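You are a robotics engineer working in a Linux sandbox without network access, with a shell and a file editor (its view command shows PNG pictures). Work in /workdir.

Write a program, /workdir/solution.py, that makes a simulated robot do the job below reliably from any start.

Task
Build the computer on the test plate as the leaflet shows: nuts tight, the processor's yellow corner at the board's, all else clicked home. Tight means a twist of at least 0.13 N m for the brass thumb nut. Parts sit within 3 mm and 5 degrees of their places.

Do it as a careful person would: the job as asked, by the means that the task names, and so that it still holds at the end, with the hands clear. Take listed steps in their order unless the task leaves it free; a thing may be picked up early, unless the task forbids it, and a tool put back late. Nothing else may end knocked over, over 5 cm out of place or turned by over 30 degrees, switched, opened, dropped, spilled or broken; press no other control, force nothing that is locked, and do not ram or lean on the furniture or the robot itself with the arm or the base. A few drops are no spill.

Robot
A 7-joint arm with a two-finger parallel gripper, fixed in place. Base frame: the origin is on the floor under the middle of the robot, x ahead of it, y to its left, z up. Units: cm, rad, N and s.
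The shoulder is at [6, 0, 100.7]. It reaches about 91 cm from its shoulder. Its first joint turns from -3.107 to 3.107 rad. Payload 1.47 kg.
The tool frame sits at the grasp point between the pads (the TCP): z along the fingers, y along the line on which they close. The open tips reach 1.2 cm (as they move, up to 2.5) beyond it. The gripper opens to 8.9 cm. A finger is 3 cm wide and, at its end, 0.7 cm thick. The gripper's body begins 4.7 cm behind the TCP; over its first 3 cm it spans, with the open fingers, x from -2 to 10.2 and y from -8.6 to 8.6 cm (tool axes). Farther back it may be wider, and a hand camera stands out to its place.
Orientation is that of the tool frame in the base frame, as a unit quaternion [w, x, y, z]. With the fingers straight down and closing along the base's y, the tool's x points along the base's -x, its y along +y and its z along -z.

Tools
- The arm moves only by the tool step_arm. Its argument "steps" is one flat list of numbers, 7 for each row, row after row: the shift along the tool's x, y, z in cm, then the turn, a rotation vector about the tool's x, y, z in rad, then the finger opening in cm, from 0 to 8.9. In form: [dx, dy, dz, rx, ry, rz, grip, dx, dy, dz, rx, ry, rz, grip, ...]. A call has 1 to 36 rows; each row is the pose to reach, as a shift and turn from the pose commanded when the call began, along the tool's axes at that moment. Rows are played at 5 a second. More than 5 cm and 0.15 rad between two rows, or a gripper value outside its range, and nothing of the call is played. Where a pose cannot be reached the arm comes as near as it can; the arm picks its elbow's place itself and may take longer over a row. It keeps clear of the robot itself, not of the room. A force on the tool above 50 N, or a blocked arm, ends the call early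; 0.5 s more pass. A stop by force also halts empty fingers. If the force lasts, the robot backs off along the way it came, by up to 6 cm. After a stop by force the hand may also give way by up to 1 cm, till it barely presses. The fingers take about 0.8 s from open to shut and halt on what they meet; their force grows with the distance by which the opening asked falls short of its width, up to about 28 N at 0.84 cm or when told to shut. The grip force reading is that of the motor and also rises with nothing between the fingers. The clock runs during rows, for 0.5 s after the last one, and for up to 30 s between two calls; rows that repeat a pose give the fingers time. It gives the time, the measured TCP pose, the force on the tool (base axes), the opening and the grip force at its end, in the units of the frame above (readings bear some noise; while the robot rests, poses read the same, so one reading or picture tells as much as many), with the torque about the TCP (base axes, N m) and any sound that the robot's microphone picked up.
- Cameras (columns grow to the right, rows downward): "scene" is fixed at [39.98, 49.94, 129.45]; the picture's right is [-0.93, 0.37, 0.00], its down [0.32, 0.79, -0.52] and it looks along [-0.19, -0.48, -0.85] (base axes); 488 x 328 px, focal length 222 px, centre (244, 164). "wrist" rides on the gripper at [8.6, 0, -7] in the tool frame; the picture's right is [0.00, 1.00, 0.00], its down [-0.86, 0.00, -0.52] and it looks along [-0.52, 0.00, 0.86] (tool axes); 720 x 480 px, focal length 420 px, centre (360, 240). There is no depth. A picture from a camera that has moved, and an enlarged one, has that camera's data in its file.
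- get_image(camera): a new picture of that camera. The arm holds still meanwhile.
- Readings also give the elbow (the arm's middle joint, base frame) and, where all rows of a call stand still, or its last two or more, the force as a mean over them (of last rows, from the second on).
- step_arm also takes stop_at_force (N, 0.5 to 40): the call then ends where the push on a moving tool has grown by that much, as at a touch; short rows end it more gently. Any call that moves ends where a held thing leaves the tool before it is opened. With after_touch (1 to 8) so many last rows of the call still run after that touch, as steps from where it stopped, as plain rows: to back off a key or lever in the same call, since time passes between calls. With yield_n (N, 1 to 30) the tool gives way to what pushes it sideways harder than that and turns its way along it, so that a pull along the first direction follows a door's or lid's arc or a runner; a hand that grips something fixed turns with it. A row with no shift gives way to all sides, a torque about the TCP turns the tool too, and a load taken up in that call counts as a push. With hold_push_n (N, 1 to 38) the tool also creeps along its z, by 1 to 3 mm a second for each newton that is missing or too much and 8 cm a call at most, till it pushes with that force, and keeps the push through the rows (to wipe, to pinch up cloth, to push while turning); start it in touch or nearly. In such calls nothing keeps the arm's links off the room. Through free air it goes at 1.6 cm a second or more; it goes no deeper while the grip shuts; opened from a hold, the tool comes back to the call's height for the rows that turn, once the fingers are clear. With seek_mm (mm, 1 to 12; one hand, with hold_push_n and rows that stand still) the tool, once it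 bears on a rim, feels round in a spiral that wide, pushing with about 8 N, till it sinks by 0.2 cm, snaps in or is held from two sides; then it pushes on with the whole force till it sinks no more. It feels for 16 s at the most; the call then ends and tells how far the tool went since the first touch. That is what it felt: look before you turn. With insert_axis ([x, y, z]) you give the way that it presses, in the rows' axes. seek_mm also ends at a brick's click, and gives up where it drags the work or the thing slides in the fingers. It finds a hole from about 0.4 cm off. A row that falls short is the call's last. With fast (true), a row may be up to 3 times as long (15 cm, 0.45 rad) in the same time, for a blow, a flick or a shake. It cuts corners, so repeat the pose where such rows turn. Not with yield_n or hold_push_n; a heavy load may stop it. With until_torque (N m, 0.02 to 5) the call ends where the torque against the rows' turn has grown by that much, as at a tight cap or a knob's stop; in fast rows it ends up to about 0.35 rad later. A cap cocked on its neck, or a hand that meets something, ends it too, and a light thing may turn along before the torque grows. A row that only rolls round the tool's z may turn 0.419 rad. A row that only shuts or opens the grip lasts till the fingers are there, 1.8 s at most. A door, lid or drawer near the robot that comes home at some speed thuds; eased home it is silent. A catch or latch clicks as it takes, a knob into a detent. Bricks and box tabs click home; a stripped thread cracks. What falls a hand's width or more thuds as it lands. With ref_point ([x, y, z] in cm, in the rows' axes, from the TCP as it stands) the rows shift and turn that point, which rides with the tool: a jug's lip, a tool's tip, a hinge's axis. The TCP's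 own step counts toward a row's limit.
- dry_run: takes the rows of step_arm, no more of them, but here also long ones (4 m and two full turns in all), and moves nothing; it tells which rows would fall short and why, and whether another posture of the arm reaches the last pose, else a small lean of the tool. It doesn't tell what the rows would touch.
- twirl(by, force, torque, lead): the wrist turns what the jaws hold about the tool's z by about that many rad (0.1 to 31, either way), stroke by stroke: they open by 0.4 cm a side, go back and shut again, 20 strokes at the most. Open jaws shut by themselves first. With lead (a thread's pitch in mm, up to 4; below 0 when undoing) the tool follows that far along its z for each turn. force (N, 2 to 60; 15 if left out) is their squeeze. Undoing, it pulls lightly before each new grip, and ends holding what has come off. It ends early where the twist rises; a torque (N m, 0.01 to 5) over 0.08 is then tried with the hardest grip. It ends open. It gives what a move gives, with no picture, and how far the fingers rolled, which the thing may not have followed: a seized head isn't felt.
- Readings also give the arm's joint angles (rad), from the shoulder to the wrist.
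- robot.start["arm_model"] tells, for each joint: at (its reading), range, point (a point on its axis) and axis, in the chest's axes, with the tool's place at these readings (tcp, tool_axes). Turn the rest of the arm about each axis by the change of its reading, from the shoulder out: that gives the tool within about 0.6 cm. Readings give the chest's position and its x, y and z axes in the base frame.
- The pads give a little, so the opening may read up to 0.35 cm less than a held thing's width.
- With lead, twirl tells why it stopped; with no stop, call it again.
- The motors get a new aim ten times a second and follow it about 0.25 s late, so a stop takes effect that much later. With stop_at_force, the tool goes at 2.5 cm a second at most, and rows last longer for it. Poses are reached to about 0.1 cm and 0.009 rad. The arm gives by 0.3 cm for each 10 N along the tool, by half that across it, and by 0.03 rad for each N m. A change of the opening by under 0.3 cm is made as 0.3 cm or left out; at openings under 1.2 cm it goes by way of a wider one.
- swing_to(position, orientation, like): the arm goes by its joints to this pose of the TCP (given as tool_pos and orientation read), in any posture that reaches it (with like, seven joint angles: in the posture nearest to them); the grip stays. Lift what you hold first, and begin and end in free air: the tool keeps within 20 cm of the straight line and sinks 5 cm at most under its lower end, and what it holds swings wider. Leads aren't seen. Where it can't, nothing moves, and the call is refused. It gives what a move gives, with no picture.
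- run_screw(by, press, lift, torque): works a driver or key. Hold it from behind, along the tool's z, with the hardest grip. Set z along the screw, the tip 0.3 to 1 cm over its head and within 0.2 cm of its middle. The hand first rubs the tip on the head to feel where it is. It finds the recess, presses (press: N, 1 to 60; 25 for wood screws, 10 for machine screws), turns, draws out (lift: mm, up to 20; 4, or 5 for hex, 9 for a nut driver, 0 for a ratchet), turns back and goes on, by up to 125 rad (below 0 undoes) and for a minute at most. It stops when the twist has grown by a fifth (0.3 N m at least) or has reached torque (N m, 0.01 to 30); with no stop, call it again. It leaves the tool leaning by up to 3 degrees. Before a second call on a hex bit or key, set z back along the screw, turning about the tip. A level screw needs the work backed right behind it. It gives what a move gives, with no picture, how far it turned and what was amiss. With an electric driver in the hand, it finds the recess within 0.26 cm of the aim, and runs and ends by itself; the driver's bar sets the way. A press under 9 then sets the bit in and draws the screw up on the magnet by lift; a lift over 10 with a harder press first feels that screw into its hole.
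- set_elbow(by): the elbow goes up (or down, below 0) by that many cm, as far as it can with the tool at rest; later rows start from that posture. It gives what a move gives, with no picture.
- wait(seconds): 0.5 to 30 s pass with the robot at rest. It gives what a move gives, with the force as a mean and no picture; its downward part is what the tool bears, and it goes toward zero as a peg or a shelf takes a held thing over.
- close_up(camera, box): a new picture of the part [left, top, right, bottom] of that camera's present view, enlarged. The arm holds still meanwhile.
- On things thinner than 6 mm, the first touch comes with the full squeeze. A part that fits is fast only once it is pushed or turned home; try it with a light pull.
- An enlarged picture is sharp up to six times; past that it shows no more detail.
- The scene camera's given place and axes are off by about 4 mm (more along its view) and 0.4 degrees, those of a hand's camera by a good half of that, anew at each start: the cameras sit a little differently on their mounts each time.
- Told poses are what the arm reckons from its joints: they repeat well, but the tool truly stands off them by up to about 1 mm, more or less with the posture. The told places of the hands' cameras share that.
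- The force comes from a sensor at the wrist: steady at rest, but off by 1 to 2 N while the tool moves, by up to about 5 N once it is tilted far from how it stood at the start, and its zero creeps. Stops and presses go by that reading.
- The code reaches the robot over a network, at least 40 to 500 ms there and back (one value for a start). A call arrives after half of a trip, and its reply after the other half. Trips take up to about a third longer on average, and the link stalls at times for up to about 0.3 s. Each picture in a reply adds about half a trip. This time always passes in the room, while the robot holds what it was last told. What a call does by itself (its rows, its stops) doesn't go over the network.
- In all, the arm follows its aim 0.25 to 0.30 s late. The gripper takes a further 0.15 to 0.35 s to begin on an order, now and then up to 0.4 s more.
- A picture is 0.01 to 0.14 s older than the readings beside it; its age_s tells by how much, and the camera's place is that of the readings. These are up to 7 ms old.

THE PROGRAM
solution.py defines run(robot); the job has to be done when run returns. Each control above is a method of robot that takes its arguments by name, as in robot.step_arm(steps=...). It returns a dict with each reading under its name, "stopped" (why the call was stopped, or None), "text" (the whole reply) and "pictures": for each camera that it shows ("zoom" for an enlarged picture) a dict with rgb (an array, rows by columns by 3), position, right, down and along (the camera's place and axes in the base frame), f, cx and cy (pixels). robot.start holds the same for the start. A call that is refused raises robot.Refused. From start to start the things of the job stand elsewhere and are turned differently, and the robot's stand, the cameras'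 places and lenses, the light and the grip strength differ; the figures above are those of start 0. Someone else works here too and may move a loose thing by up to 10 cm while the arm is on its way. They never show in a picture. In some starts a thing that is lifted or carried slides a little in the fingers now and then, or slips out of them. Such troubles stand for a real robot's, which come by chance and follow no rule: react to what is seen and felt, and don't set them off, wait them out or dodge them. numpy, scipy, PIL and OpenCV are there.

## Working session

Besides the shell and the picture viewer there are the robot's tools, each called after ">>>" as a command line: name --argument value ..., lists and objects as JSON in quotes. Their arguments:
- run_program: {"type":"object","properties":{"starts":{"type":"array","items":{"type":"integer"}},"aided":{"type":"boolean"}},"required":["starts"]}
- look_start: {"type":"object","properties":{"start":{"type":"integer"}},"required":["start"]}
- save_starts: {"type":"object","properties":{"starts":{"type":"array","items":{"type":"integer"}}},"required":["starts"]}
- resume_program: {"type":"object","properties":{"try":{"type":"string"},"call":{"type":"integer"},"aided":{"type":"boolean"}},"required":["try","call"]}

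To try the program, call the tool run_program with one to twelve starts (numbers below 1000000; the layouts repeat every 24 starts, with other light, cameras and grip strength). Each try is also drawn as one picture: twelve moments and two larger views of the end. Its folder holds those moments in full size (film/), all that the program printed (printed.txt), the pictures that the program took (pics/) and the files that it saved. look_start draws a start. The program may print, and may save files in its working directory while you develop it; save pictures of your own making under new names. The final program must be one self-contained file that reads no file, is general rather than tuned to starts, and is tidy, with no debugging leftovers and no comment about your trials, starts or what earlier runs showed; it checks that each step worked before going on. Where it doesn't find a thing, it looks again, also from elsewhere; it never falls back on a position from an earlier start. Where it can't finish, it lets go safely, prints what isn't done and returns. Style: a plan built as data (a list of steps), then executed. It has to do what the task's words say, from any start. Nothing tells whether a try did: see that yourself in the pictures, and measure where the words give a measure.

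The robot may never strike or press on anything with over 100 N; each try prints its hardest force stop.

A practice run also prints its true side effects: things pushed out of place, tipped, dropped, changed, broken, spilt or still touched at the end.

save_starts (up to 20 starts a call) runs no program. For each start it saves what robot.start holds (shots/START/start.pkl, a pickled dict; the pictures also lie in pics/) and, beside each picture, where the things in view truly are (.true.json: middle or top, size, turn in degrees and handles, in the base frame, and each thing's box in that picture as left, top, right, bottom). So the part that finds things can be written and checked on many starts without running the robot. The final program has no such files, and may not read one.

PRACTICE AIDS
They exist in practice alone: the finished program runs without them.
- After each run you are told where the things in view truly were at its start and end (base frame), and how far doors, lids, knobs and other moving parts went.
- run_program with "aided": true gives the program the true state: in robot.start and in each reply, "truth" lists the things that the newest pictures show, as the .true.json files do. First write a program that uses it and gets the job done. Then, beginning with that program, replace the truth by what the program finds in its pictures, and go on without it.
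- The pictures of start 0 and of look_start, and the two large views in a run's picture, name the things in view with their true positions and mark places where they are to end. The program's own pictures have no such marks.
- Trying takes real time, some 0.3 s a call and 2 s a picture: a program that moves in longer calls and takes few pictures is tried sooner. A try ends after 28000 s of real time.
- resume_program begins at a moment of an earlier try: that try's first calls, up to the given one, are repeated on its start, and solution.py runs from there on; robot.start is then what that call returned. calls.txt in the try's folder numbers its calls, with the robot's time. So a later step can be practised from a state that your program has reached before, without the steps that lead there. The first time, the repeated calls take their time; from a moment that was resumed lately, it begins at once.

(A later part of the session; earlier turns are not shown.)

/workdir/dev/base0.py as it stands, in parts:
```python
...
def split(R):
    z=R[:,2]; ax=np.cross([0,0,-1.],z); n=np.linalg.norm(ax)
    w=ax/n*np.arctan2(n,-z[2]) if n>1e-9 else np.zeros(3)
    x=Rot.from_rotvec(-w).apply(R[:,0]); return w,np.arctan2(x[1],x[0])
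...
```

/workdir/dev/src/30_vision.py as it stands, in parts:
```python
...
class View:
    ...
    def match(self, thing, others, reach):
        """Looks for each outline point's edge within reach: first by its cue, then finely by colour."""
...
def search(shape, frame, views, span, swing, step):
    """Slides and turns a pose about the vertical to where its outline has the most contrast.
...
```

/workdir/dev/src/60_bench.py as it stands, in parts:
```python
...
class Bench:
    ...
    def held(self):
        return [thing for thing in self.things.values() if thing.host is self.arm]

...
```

View /workdir/view/a.png

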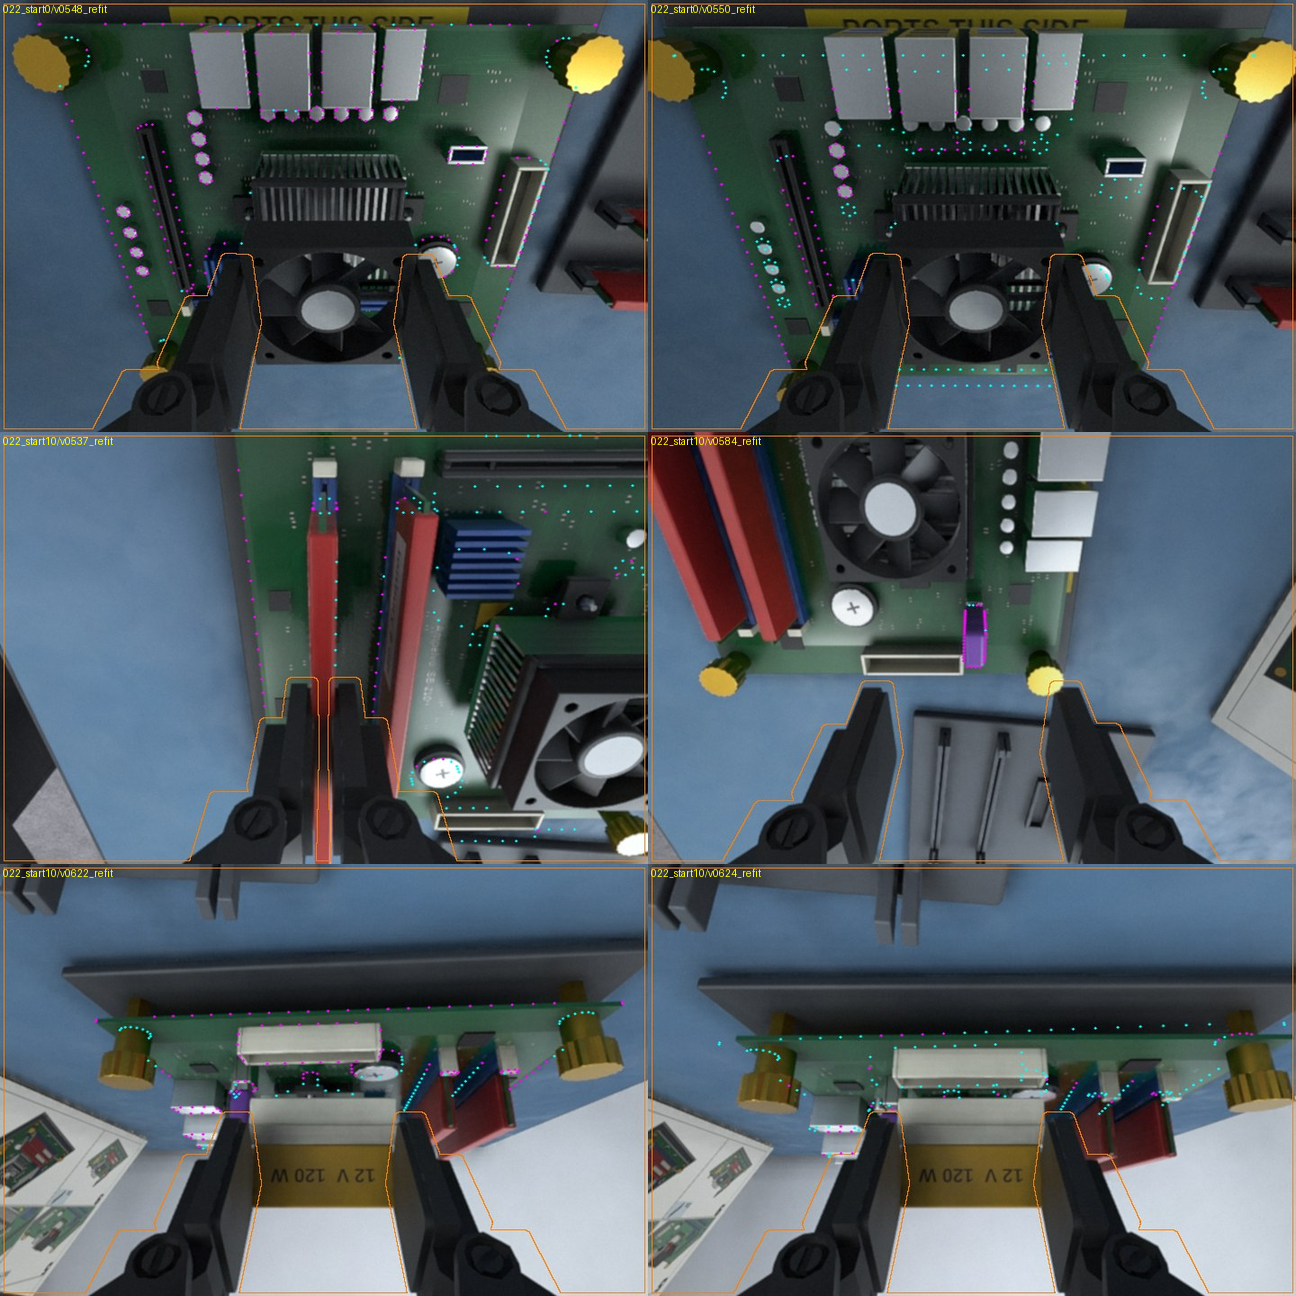

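```bash
cd /workdir/runs; awk '{n=substr($1,2)+0} n>=404' 022_start5/log.txt | grep -E "move|feel|grip|held|lowered|pushed|after|eased|heard|hover|plan" | cut -c1-175 | sed -E 's/ +/ /g' | awk '!/hover/ || (++k%2==0)' | sed -E 's/\([0-9.,|t -]*\)//'; sed -n '7,10p' 022_start5/mycalls.txt | cut -c1-200
```

```text
[407 796] plan processor to 0 cost 0.313 0.102 ahead 0.000 direct 0.415
[407 796] move [52.25 -0.14 78.42 -0. 0. 1.77] [61.1 0.45 79.22 0. 0. 1.01] 3.260 True 0.000
[414 806] feel 0.002
[421 814] grip 3.280 3.260 [-0.04 0.03 -0. ] [-0.2 -0.45 0.32]
[427 821] held processor 0.810 [-0.08 0.02 -0. ] [ 0.44 -12.97 0.01] 3.280
[429 823] held processor 0.810 [-0.08 0.02 -0. ] [ 0.55 -14.01 -0.09] 3.280
[429 823] see hover processor  true-est=[-0.03 0.1 0.03] yaw=-96.0 tilt=1
[432 827] lowered True [-0. 0.05 -0.08] [-0.47 -0.96 0.64]
[440 836] plan coin cell to 0 cost 0.001 2.006 ahead 0.000 direct 2.007
[440 836] move [58.17 -0.12 78.33 -0. 0. -0.08] [55.4 0.4 79.2 0. 0. -0.24] 2.000 True 0.000
[447 846] feel -0.016
[454 854] grip 1.960 2.000 [ 0. 0. -0.01] [-0.16 -0.57 0.36]
[460 861] held coin cell 1.000 [-0.02 0.02 0. ] [ 0.45 0.74 -0. ] 1.960
[462 862] held coin cell 1.000 [-0.02 0.02 0. ] [ 0.78 -1.77 0. ] 1.960
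[462 862] see hover coin cell  true-est=[ 0.07 0.05 -0.02] yaw=-67.0 tilt=1
[465 866] lowered True [ 0.03 -0.01 0.1 ] [-0.38 -0.57 0.74]
[472 878] ! ['heard: snap']
[472 878] pushed False [-12.8 -6.1 25.6] 1
[474 880] eased [-2.4 -2.4 12.8]
[481 888] plan heat sink to 0 cost 0.141 0.103 ahead 0.000 direct 0.243
[481 888] move [38.01 0.32 77.56 -0. -0. 1.19] [61.01 0.45 80.66 0.01 0. 1.01] 5.600 True 0.000
[488 900] grip 5.590 5.600 [-0.04 0.02 0.01] [-0.17 -0.66 0.42]
[494 908] held heat sink 0.833 [-0.04 0.01 -0.04] [ 0.87 0.83 -0.78] 5.590
[496 909] held heat sink 0.660 [-0.11 0.01 -0.05] [ 0.43 -30.91 -1.08] 5.590
[496 909] see hover heat sink  true-est=[ 0.02 0.16 -0.05] yaw=-96.0 tilt=0
[499 913] lowered True [0.08 0.02 0.9 ] [ 0.3 -2.63 -0.41]
[500 918] pushed False [-9.2 -8.3 19.8] 1
[502 920] eased [-1.8 -4.1 11. ]
[502 920] after push [ 0.07 0.08 -0. ]
[503 928] ! ['the tool went since the first touch: [-0.06, -0.13, -0.21]', 'heard: snap', 'stopped in row 8: it sank and bears again, or is held from two sides; the command
[504 929] after seek [ 0.02 0.04 -0.21] 1
[512 939] plan fan to 0 cost 0.001 0.031 ahead 0.000 direct 0.032
[512 939] move [32.08 0.06 76.76 0. -0. -0.08] [61.04 0.45 82.43 0. -0. -0.56] 5.000 True 0.000
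[519 948] grip 5.000 5.000 [-0.06 -0. -0.01] [ 0.04 -0.69 0.39]
[525 956] held fan 0.964 [-0.05 0.02 0.02] [0.1 6.77 0.04] 5.000
[527 958] held fan 0.877 [-0.06 0.02 0.03] [ 0.27 7.55 -0.2 ] 5.000
[532 963] held fan 0.842 [-0.01 0. 0.01] [ 0.37 -2.03 0.09] 5.000
[532 963] see hover fan  true-est=[0.04 0.01 0.02] yaw=-6.0 tilt=1
[534 964] held fan 0.860 [-0.02 0. 0.01] [ 0.5 1.28 -0.66] 5.000
[539 970] held fan 0.842 [-0. -0. 0.01] [ 0.39 -2.72 0. ] 5.000
[541 971] held fan 0.860 [-0. 0. 0.01] [ 0.33 1.48 -0.41] 5.000
[541 971] see hover fan  true-est=[0.04 0.03 0.08] yaw=-6.0 tilt=0
[544 976] lowered True [-0.06 0.02 -0.01] [-0.48 -0.72 0.61]
[545 979] pushed False [-11.7 -4.7 19.6] 2
[547 981] eased [-2.8 -1. 10.2]
[547 981] after push [-0.04 0.05 -0.04]
[548 989] ! ['the tool went since the first touch: [-0.05, -0.03, -0.13]', 'heard: snap', 'stopped in row 8: it sank and bears again, or is held from two sides; the command
[549 990] after seek [-0.06 0.02 -0.18] 1
[557 999] plan second memory module to 0 cost 0.282 0.125 ahead 0.000 direct 0.406
[557 999] move [54.66 0.07 78.98 0.07 0. 1.56] [56.02 0.52 80.65 0.06 -0.04 0.95] 0.600 True 0.000
[564 1010] grip 0.590 0.600 [-0.01 -0.01 0.04] [ 0.24 -0.96 0.26]
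[570 1019] held second memory module 1.000 [ 0.05 0. -0.01] [ 1.02 0.05 -1.74] 0.590
[572 1021] held second memory module 1.000 [ 0.05 0. -0.01] [ 0.26 2.15 -0.69] 0.590
[572 1021] see hover second memory module  true-est=[ 0.05 -0.05 -0.26] yaw=-96.0 tilt=0
[575 1026] lowered True [0. 0.01 0.33] [ 0.52 -0.74 0.85]
[576 1029] ! ['heard: snap']
[576 1029] pushed False [-12.5 -7.9 26.6] 4
[578 1032] eased [-2.7 -1.9 12.7]
[578 1032] after push [-0.02 -0.01 0.19]
[586 1041] plan first memory module to 0 cost 0.242 2.084 ahead 0.000 direct 2.326
[586 1041] move [50.67 0.07 78.89 -0. 0. 1.55] [54.09 0.54 80.55 0. -0. 0.92] 0.600 True 0.000
[593 1052] grip 0.650 0.600 [ 0.02 -0.04 -0.01] [ 0.05 -0.54 0.23]
[599 1059] held first memory module 1.000 [-0.01 0.01 -0.01] [ 1. -0.23 -1.97] 0.590
[601 1061] held first memory module 1.000 [-0.01 0.01 -0.01] [ 1.21 0.19 -1.68] 0.590
[601 1061] see hover first memory module  true-est=[ 0.02 0.03 -0.08] yaw=-96.0 tilt=0
[604 1066] lowered True [-0.01 -0.04 0.07] [-0.12 -0.7 0.83]
[605 1070] ! ['heard: snap']
[605 1070] pushed False [-10. -6.5 22.3] 5
[607 1072] eased [-4. -2.7 12.3]
[607 1072] after push [ 0.06 -0.01 -0.02]
[615 1082] plan dongle to 0 cost 0.296 0.124 ahead 0.000 direct 0.420
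[615 1082] move [63.78 -0.11 79.8 -0. 0. 1.72] [60.75 0.35 81.65 0. -0. 1.12] 0.900 True 0.000
[622 1092] grip 0.920 0.900 [ 0.03 -0.02 -0.05] [ 0.12 -0.65 0.38]
[628 1102] held dongle 0.667 [0. 0. 0.] [-0.04 -0.02 0.04] 0.880
[630 1103] held dongle 0.667 [-0.01 0. 0.01] [-0.02 -3.18 0. ] 0.880
[630 1103] see hover dongle  true-est=[0.04 0.03 0.01] yaw=-96.0 tilt=0
[633 1107] lowered True [ 0.05 -0.01 0.81] [ 0.33 -1.23 0.2 ]
[634 1112] ! ['heard: snap']
[634 1112] pushed False [-8.1 -4.9 17.8] 6
[636 1114] eased [-3. -2.6 10.6]
[636 1114] after push [ 0.04 0.05 -0.13]
[650 1134] plan power module to 32 cost 3.011 8.349 ahead 12.194 direct inf
[650 1134] move [41.51 -0.06 76.9 0.2 0.51 -0.36] [48.72 0.8 77.61 -0.28 -1.01 -0.27] 4.600 False 0.000
[657 1148] grip 4.610 4.600 [-0.03 0.03 -0.05] [ 1.33 -0.33 0.67]
[659 1151] REFUSED it found no way there; nothing moved
[676 1182] plan power module to 0 cost 0.171 0.023 ahead 0.000 direct 0.194
[676 1182] move [51.05 0.78 78.42 0. -0. 1.31] [55.69 0.31 80.68 0. -0. -0.47] 1.180 True 0.000
[683 1195] grip 1.210 1.180 [-0.01 -0.02 -0. ] [ 0.72 -0.66 0.17]
[689 1205] held power module 0.829 [-0.01 0. -0. ] [1.18 6.54 0.23] 1.210
[691 1206] held power module 0.714 [-0.01 0.02 -0. ] [-1.61 7.28 1.18] 1.210
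[691 1206] see hover power module  true-est=[-0.01 -0.01 0.01] yaw=84.0 tilt=1
[694 1210] lowered True [ 0.01 -0.02 0.72] [ 0.85 -0.57 -0.52]
[695 1214] ! ['heard: snap']
[695 1214] pushed False [-11.8 -4.7 21.2] 7
[697 1217] eased [-5.2 -2.2 11.4]
[697 1217] after push [ 0.01 -0.02 -0.02]
[705 1226] plan graphics card to 0 cost 0.252 0.044 ahead 0.000 direct 0.295
[705 1226] move [62.6 0.07 81. -0. 0. -1.59] [64.51 0.55 82.74 0. -0. -0.66] 1.000 True 0.000
[712 1237] grip 1.000 1.000 [-0.05 0.01 -0.07] [ 0.81 -0.37 0.36]
[718 1246] held graphics card 0.898 [-0.02 0.01 -0.01] [ 2.6 -4.7 -2.01] 0.950
[720 1247] held graphics card 0.898 [ 0. 0.01 -0.01] [ 2.49 -1.02 -1.68] 0.950
[720 1247] see hover graphics card  true-est=[ 0.05 0.07 -0.09] yaw=-96.0 tilt=1
[723 1252] lowered True [-0.01 -0.01 0.05] [ 0.3 -0.59 0.51]
[724 1255] ! ['heard: snap']
[724 1255] pushed False [-8.3 -5.9 18.5] 8
[726 1258] eased [-3.3 -2.7 11.7]
[726 1258] after push [-0.06 -0.02 -0.09]
10 11.2 swing_to n=0 {} p=[44.93, -9.8, 118.06] F=[-0.3, -0.2, -0.4] T=[-0.02, -0.08, -0.04] g=0.0/22.3 q=[-0.26 -0.76  0.01  2.37  0.01  0.81 -0.01] []
11 12.0 step_arm n=1 {} p=[44.92, -9.73, 118.07] F=[-0.25, 0.46, -0.57] T=[-0.06, -0.09, -0.05] g=0.0/22.3 q=[-0.26 -0.76  0.01  2.37  0.01  0.82 -0.01] []
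13 14.2 step_arm n=7 {} p=[37.56, -24.68, 118.14] F=[-1.6, 0.6, -0.5] T=[-0.12, -0.21, 0.02] g=0.0/22.7 q=[-0.47 -0.76 -0.13  2.37 -0.18  0.83  0.14] []
14 15.0 step_arm n=1 {} p=[37.6, -24.65, 118.15] F=[-0.92, 0.89, 0.25] T=[-0.11, -0.09, -0.03] g=0.0/22.4 q=[-0.47 -0.76 -0.13  2.37 -0.18  0.83  0.14] []
```

```bash
cd /workdir/runs; grep -h "seek_mm" 022_*/mycalls.txt | sed -E "s/'insert_axis': [^}]*//; s/q=\[[^]]*\]//" | cut -c1-330; grep -hE "pushed|lowered" 022_start10/log.txt 022_start0/log.txt | cut -c1-110; for s in 0 10 5; do grep -h stroke 022_start$s/log.txt | grep -B1 True | cut -c1-120 | sed -E 's/ +/ /g' | grep -v '^--' | head -6; done
```

```text
120 234.1 step_arm n=8 {'hold_push_n': 6, 'seek_mm': 3, } p=[72.93, 17.71, 80.1] F=[-1.42, -0.98, 5.68] T=[0.16, -0.09, -0.02] g=1.84/27.9  ['the tool went since the first touch: [-0.1, -0.14, -0.4]', 'stopped in row 8: it sank and bears again, or is held from two sides; the commanded pose is now the measured one']
329 747.7 step_arm n=8 {'hold_push_n': 6, 'seek_mm': 3, } p=[55.82, 18.22, 80.32] F=[-0.01, -0.33, 5.05] T=[0.14, 0.0, -0.01] g=1.8/28.0  ['the tool went since the first touch: [-0.12, -0.06, -0.34]', 'stopped in row 8: it sank and bears again, or is held from two sides; the commanded pose is now the measured one']
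390 878.2 step_arm n=8 {'hold_push_n': 6, 'seek_mm': 3, } p=[56.01, 37.2, 80.38] F=[-1.71, -1.37, 5.06] T=[0.12, 0.03, 0.01] g=1.84/28.2  ['the tool went since the first touch: [-0.13, -0.07, -0.35]', 'stopped in row 8: it sank and bears again, or is held from two sides; the commanded pose is now the measured one']
233 439.0 step_arm n=8 {'hold_push_n': 6, 'seek_mm': 3, } p=[43.03, 20.29, 80.22] F=[0.51, -0.44, 5.9] T=[0.01, 0.02, 0.01] g=1.78/28.0  ['the tool went since the first touch: [-0.05, 0.01, -0.04]', 'stopped in row 8: it sank and bears again, or is held from two sides; the commanded pose is now the measured one']
294 560.5 step_arm n=8 {'hold_push_n': 6, 'seek_mm': 3, } p=[42.59, 39.27, 80.31] F=[0.37, -1.08, 5.89] T=[0.0, 0.01, 0.02] g=1.78/28.0  ['the tool went since the first touch: [-0.04, -0.07, -0.33]', 'stopped in row 8: it sank and bears again, or is held from two sides; the commanded pose is now the measured one']
432 784.7 step_arm n=8 {'hold_push_n': 33, 'seek_mm': 3, } p=[53.35, 29.51, 80.51] F=[-1.23, -0.76, 8.71] T=[0.04, -0.01, -0.01] g=5.6/27.7  ['the tool went since the first touch: [-0.05, -0.07, -0.16]', 'heard: snap', 'stopped in row 8: it sank and bears again, or is held from two sides; the commanded pose is now the measured o
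484 862.8 step_arm n=8 {'hold_push_n': 33, 'seek_mm': 3, } p=[53.31, 29.53, 82.38] F=[-1.11, -0.32, 9.56] T=[0.01, 0.05, 0.0] g=5.0/27.4  ['the tool went since the first touch: [-0.05, -0.06, -0.12]', 'heard: snap', 'stopped in row 8: it sank and bears again, or is held from two sides; the commanded pose is now the measured one'
150 250.7 step_arm n=8 {'hold_push_n': 6, 'seek_mm': 3, } p=[66.38, 16.79, 79.86] F=[-0.64, -0.78, 5.15] T=[0.01, -0.06, 0.0] g=1.84/27.5  ['the tool went since the first touch: [-0.14, -0.2, -0.41]', 'stopped in row 8: it sank and bears again, or is held from two sides; the commanded pose is now the measured one']
211 371.1 step_arm n=8 {'hold_push_n': 6, 'seek_mm': 3, } p=[68.6, 35.34, 80.09] F=[0.29, -0.48, 5.22] T=[0.15, 0.09, 0.02] g=1.84/28.3  ['the tool went since the first touch: [-0.09, -0.23, -0.4]', 'stopped in row 8: it sank and bears again, or is held from two sides; the commanded pose is now the measured one']
503 928.1 step_arm n=8 {'hold_push_n': 33, 'seek_mm': 3, } p=[60.9, 26.4, 80.38] F=[-0.76, -1.88, 7.96] T=[0.24, 0.04, 0.04] g=5.59/27.7  ['the tool went since the first touch: [-0.06, -0.13, -0.21]', 'heard: snap', 'stopped in row 8: it sank and bears again, or is held from two sides; the commanded pose is now the measured one'
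548 989.0 step_arm n=8 {'hold_push_n': 33, 'seek_mm': 3, } p=[61.02, 26.5, 82.33] F=[-1.45, -0.71, 9.0] T=[0.11, 0.07, -0.01] g=5.0/27.5  ['the tool went since the first touch: [-0.05, -0.03, -0.13]', 'heard: snap', 'stopped in row 8: it sank and bears again, or is held from two sides; the commanded pose is now the measured one'
[84 156] lowered True [-0.04 -0.01  0.04] [ 0.15 -0.22 -2.27]
[114 198] lowered True [-0.   -0.05  0.41] [ 0.56 -0.44 -1.59]
[173 311] lowered True [-0.02 -0.06  0.35] [-1.18 -0.83  0.36]
[232 426] lowered True [ 0.06 -0.    0.65] [-0.18 -0.13  0.28]
[293 554] lowered True [-0.05  0.02  0.68] [-0.1  -0.55  0.27]
[361 683] lowered True [-0.    0.01 -0.05] [-0.16 -0.34  1.32]
[394 723] lowered True [ 0.02 -0.01  0.06] [-0.24 -0.52  1.29]
[401 735] pushed False [-12.3  -7.1  29. ] 1
[428 771] lowered True [0.03 0.02 0.03] [-0.2  -0.61  0.86]
[429 774] pushed False [-9.6 -6.9 22.4] 1
[480 850] lowered True [ 0.   -0.02  0.14] [-0.43 -0.48  0.67]
[481 853] pushed False [-11.8  -7.5  23.8] 2
[511 898] lowered True [ 0.   -0.    0.08] [ 0.07 -0.35  1.03]
[512 901] pushed False [-10.   -7.6  24.5] 4
[547 945] lowered True [ 0.03 -0.01  0.09] [-0.28 -0.64  1.07]
[548 948] pushed False [-9.7 -8.5 25.3] 5
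[576 984] lowered True [0.05 0.01 0.67] [ 0.26 -1.65  1.42]
[577 988] pushed False [-8.1 -7.3 20.7] 6
[87 176] lowered True [-0.03  0.02  0.77] [-1.01 -1.29 -0.99]
[89 180] lowered True [-0.08  0.05  0.13] [-1.17 -1.26 -0.77]
[119 227] lowered True [ 0.04 -0.04  0.76] [-0.6  -1.1   0.32]
[201 456] lowered True [ 0.07 -0.05  0.44] [-2.66 -2.17 -0.65]
[328 742] lowered True [-0.01  0.01  0.77] [-0.07 -0.97 -0.25]
[389 872] lowered True [-0.01 -0.03  0.8 ] [-0.37 -0.76 -0.22]
[457 1009] lowered True [ 0.03  0.02 -0.1 ] [ 0.49 -1.08 -0.54]
[490 1056] lowered True [ 0.02 -0.01  0.09] [ 0.2  -0.92 -0.13]
[497 1069] pushed False [-11.6  -5.4  22.6] 1
[524 1108] lowered True [ 0.03 -0.04  1.54] [ 0.51 -0.68 -0.67]
[525 1114] pushed True [-13.3 -10.   22.5] 2
[166 399] stroke -3.145 37.721 False twist -0.002 [-1.3 -1.34 0.76] [-0.2 2.8 -0.6] 1.840
[170 410] stroke -0.611 38.333 True twist -0.083 [-1.04 -1.46 0.7 ] [-1.4 -0.7 0.4] 1.800
[174 417] stroke -0.167 38.500 True twist -0.120 [ 0.16 -1.01 0.44] [ 0.2 -1. 0.3] 1.800
[294 687] stroke -1.571 37.753 False twist 0.124 [-2.16 -1.14 0.7 ] [-4.3 0.3 -0.8] 1.800
[298 695] stroke -0.251 38.005 True twist -0.148 [-2.42 -1.42 0.67] [-2.6 -0.4 0.4] 1.800
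[302 702] stroke -0.294 38.298 True twist 0.078 [-1.87 -1.22 0.65] [-0.3 0.5 0.5] 1.800
[139 258] stroke -4.979 34.822 False twist 0.010 [-0.18 -0.42 0.18] [-0.1 -0.1 0.3] 1.780
[143 268] stroke -3.361 38.183 True twist -0.110 [-0.2 -0.5 0.29] [1.5 0.2 0.2] 1.850
[147 274] stroke -0.136 38.319 True twist -0.270 [-0.35 -0.38 0.35] [ 1.1 0.1 -0.1] 1.780
[198 373] stroke -4.977 34.835 False twist -0.010 [-0.29 -0.47 0.43] [-0.1 -1. 0.6] 1.850
[202 382] stroke -3.430 38.266 True twist -0.130 [-0.38 -0.43 1.08] [-0.5 -1.2 0.7] 1.780
[206 389] stroke -0.092 38.358 True twist -0.070 [ 0.09 -0.13 0.62] [-1. -0.6 0.5] 1.780
[176 313] stroke -4.976 34.819 False twist -0.020 [-0.27 -0.51 0.22] [-0.7 -0.7 0.2] 1.840
[180 322] stroke -3.489 38.308 True twist -0.071 [-0.22 -0.23 0.32] [-0.8 -0.8 0. ] 1.840
[184 328] stroke -0.263 38.571 True twist -0.089 [-0.69 -0.92 0.35] [-1.8 -0.3 0.2] 1.800
[273 543] stroke -2.357 37.726 False twist 0.037 [ 0.43 -0.52 -0.24] [-1.8 2.3 0.2] 1.800
[277 551] stroke -0.400 38.126 True twist -0.069 [ 2.2 0.07 -0.3 ] [ 0.4 -0.1 0.8] 1.840
[281 557] stroke -0.201 38.327 True twist -0.120 [-0.25 -0.82 -0.03] [-0.2 -0.7 -0.3] 1.800
```

```bash
cd /workdir/runs; cat > ../dev/hov.py <<'E'
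import sys,re,glob
# lists in-hand errors at the last hover of each part
for d in sorted(sum([glob.glob(f'/workdir/runs/{a}*') for a in sys.argv[1:]],[])):
    out=[]; held=''
    for l in open(d+'/log.txt'):
        m=re.match(r'\[(\d+) \d+\] held (.*?) (\d\.\d+) (\[.*?\]) (\[.*?\])',l)
        if m: held=m
        m=re.search(r'see hover (.*?) \(.*true-est=\[(.*?)\] yaw=(\S+) tilt=(\S+)',l)
        if m:
            e=[float(x) for x in m[2].split()]; h=[float(x) for x in held[4][1:-1].split()]
            if max(map(abs,e))>.17 or max(map(abs,h))>.15 or m[4] not in('0','1') or float(held[3])<.6: out.append(f"  {held[1]} {m[1]} q={held[3]} err={e} tilt={m[4]} fit={h} {held[5]}")
    print(d[14:]); print('\n'.join(out))
E
python3 ../dev/hov.py 022 019; awk '{n=substr($1,2)+0} n>=505 && n<=532' 022_start0/log.txt | cut -c1-200
```

```text
019_start0
  87 test plate q=0.935 err=[-0.07, -0.13, 0.18] tilt=0 fit=[-0.01, -0.01, 0.03] [-0.11 -0.25 -2.32]
  91 test plate q=0.930 err=[-0.07, -0.13, 0.18] tilt=0 fit=[0.02, -0.03, 0.03] [ 1.4  -0.66 -2.49]
  131 test plate q=0.927 err=[-0.03, -0.02, 0.23] tilt=0 fit=[0.11, 0.03, 0.02] [-0.63 -2.45 -0.15]
  135 test plate q=0.902 err=[-0.02, -0.01, 0.24] tilt=0 fit=[0.12, -0.01, 0.0] [ 0.19 -6.11  0.03]
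  290 test plate q=0.919 err=[-0.02, 0.0, 0.26] tilt=0 fit=[0.08, -0.02, 0.02] [ 0.31 -4.72  0.11]
  294 test plate q=0.946 err=[-0.04, 0.0, 0.27] tilt=0 fit=[0.11, -0.02, 0.01] [-0.16 -5.12 -0.06]
019_start10
  87 test plate q=0.648 err=[0.08, 0.1, 0.21] tilt=0 fit=[-0.08, -0.05, 0.0] [ 0.43 -7.12 -1.18]
  91 test plate q=0.638 err=[0.08, 0.1, 0.21] tilt=0 fit=[-0.05, -0.06, -0.0] [ 0.1  -8.07 -2.36]
  132 first nut q=0.932 err=[0.1, 0.03, 0.06] tilt=0 fit=[0.17, -0.06, 0.01] [ 1.16 -1.96 -0.  ]
  132 test plate q=0.932 err=[0.02, 0.13, 0.28] tilt=0 fit=[0.17, -0.06, 0.01] [ 1.16 -1.96 -0.  ]
  136 first nut q=0.953 err=[0.07, 0.08, 0.06] tilt=1 fit=[0.18, -0.06, 0.01] [ 1.07 -0.29 -0.01]
  136 test plate q=0.953 err=[0.01, 0.13, 0.28] tilt=0 fit=[0.18, -0.06, 0.01] [ 1.07 -0.29 -0.01]
  232 second nut q=0.976 err=[0.13, 0.05, -0.01] tilt=0 fit=[0.24, -0.03, 0.03] [ 0.9  -5.54 -0.03]
  232 test plate q=0.976 err=[0.07, 0.06, 0.28] tilt=0 fit=[0.24, -0.03, 0.03] [ 0.9  -5.54 -0.03]
  236 second nut q=0.951 err=[0.12, 0.05, 0.04] tilt=1 fit=[0.22, -0.03, 0.02] [ 0.93 -4.38 -0.03]
  236 test plate q=0.951 err=[0.06, 0.03, 0.25] tilt=0 fit=[0.22, -0.03, 0.02] [ 0.93 -4.38 -0.03]
  331 test plate q=0.902 err=[0.03, 0.12, 0.31] tilt=0 fit=[0.12, -0.06, 0.0] [ 1.49 -1.21  0.2 ]
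  335 third nut q=0.902 err=[0.05, 0.0, -0.06] tilt=1 fit=[0.18, -0.09, 0.01] [ 2.45 -4.85  0.33]
  335 test plate q=0.902 err=[0.06, 0.11, 0.3] tilt=0 fit=[0.18, -0.09, 0.01] [ 2.45 -4.85  0.33]
019_start5
  88 test plate q=0.852 err=[-0.11, -0.09, 0.2] tilt=0 fit=[-0.05, 0.06, 0.02] [-0.34  2.49 -0.45]
  92 test plate q=0.895 err=[-0.11, -0.09, 0.2] tilt=0 fit=[-0.02, 0.06, 0.02] [ 0.17  3.1  -1.11]
  133 test plate q=0.929 err=[-0.04, 0.01, 0.2] tilt=0 fit=[-0.11, 0.02, -0.02] [-1.31  1.39  0.02]
  137 test plate q=0.951 err=[-0.07, 0.02, 0.22] tilt=0 fit=[-0.1, 0.03, -0.01] [-1.69  1.19  0.03]
022_start0
  82 motherboard q=0.657 err=[0.08, -0.0, -0.38] tilt=3 fit=[0.05, -0.01, 0.01] [  2.87 -16.03  -6.26]
  84 motherboard q=0.652 err=[0.03, -0.03, -0.34] tilt=3 fit=[0.04, -0.01, 0.01] [  2.34 -21.51  -5.18]
  487 coin cell q=1.000 err=[0.04, 0.09, -0.04] tilt=2 fit=[-0.06, 0.01, -0.02] [ -0.4  -16.99  -0.01]
  519 heat sink q=0.392 err=[0.0, 0.21, -0.76] tilt=0 fit=[-0.09, 0.01, -0.01] [ 1.19 -1.22 -1.65]
  521 heat sink q=0.333 err=[0.02, 0.14, -0.77] tilt=0 fit=[-0.11, 0.0, -0.0] [ 0.25 -8.5  -0.91]
022_start10
  571 dongle q=0.583 err=[-0.01, 0.09, -0.01] tilt=0 fit=[-0.04, 0.0, -0.0] [ 0.03  0.28 -0.03]
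  573 dongle q=0.583 err=[-0.01, 0.05, 0.01] tilt=0 fit=[-0.03, 0.0, -0.0] [ 0.05 -0.35 -0.05]
  622 power module q=0.778 err=[-0.02, 0.19, -0.07] tilt=2 fit=[0.01, -0.01, 0.02] [ 0.28 -2.6  -0.13]
022_start5
  570 second memory module q=1.000 err=[-0.04, -0.04, -0.25] tilt=0 fit=[0.05, 0.0, -0.01] [ 1.02  0.05 -1.74]
  572 second memory module q=1.000 err=[0.05, -0.05, -0.26] tilt=0 fit=[0.05, 0.0, -0.01] [ 0.26  2.15 -0.69]
[506 1081] refit heat sink 0.709
[506 1081]    see refit heat sink (47.20,4.78,73.99|-1.1 t0.1)  true-est=[0.   0.02 0.01] yaw=-1.0 tilt=0
[506 1081] plan heat sink to 0 cost 0.002 0.131 ahead 0.000 direct 0.132
[506 1081] move [41.47  0.12 77.55 -0.   -0.   -0.14] [66.31  0.42 80.63  0.    0.    1.14] 5.600 True 0.000
[509 1085] refit heat sink 0.715
[509 1085]    see refit heat sink (47.17,4.75,73.99|178.9 t0.1)  true-est=[0.03 0.05 0.01] yaw=-1.0 tilt=0
[513 1093] grip 5.590 5.600 [-0.07  0.01 -0.02] [ 0.36 -0.91 -0.44]
[519 1102] held heat sink 0.392 [-0.09  0.01 -0.01] [ 1.19 -1.22 -1.65] 5.590
[519 1102] refit motherboard 0.722
[519 1102]    see refit motherboard (64.53,27.69,76.27|-90.4 t0.2)  true-est=[-0.03  0.02 -0.08] yaw=-91.0 tilt=0
[519 1102]    see hover heat sink (66.49,27.10,80.06|-90.4 t0.3)  true-est=[ 0.    0.21 -0.76] yaw=89.0 tilt=0
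[521 1104] held heat sink 0.333 [-0.11  0.   -0.  ] [ 0.25 -8.5  -0.91] 5.590
[521 1104] refit motherboard 0.772
[521 1104]    see refit motherboard (64.51,27.70,76.30|-90.3 t0.2)  true-est=[-0.02 -0.   -0.11] yaw=-91.0 tilt=0
[521 1104]    see hover heat sink (66.48,27.16,78.77|-90.4 t0.1)  true-est=[ 0.02  0.14 -0.77] yaw=89.0 tilt=0
[524 1108] lowered True [ 0.03 -0.04  1.54] [ 0.51 -0.68 -0.67]
[525 1114]    ! ['heard: snap']
[525 1114] pushed True [-13.3 -10.   22.5] 2
[527 1117] eased [-1.4 -4.  11.6]
[527 1117] after push [0.09 0.   0.34]
[532 1123] refit motherboard 0.796
[532 1123]    see refit motherboard (64.53,27.69,76.31|-90.4 t0.2)  true-est=[-0.03  0.02 -0.11] yaw=-91.0 tilt=0
[532 1123] refit heat sink 0.604
[532 1123]    see refit heat sink (66.52,27.19,77.09|-90.6 t0.2)  true-est=[-0.02  0.01 -0.09] yaw=89.0 tilt=0
[532 1123] SEATED heat sink 0.604 [-0.02 -0.   -0.01] [ 0.  0. -0.] 2
[532 1123] STATE 532 8
```

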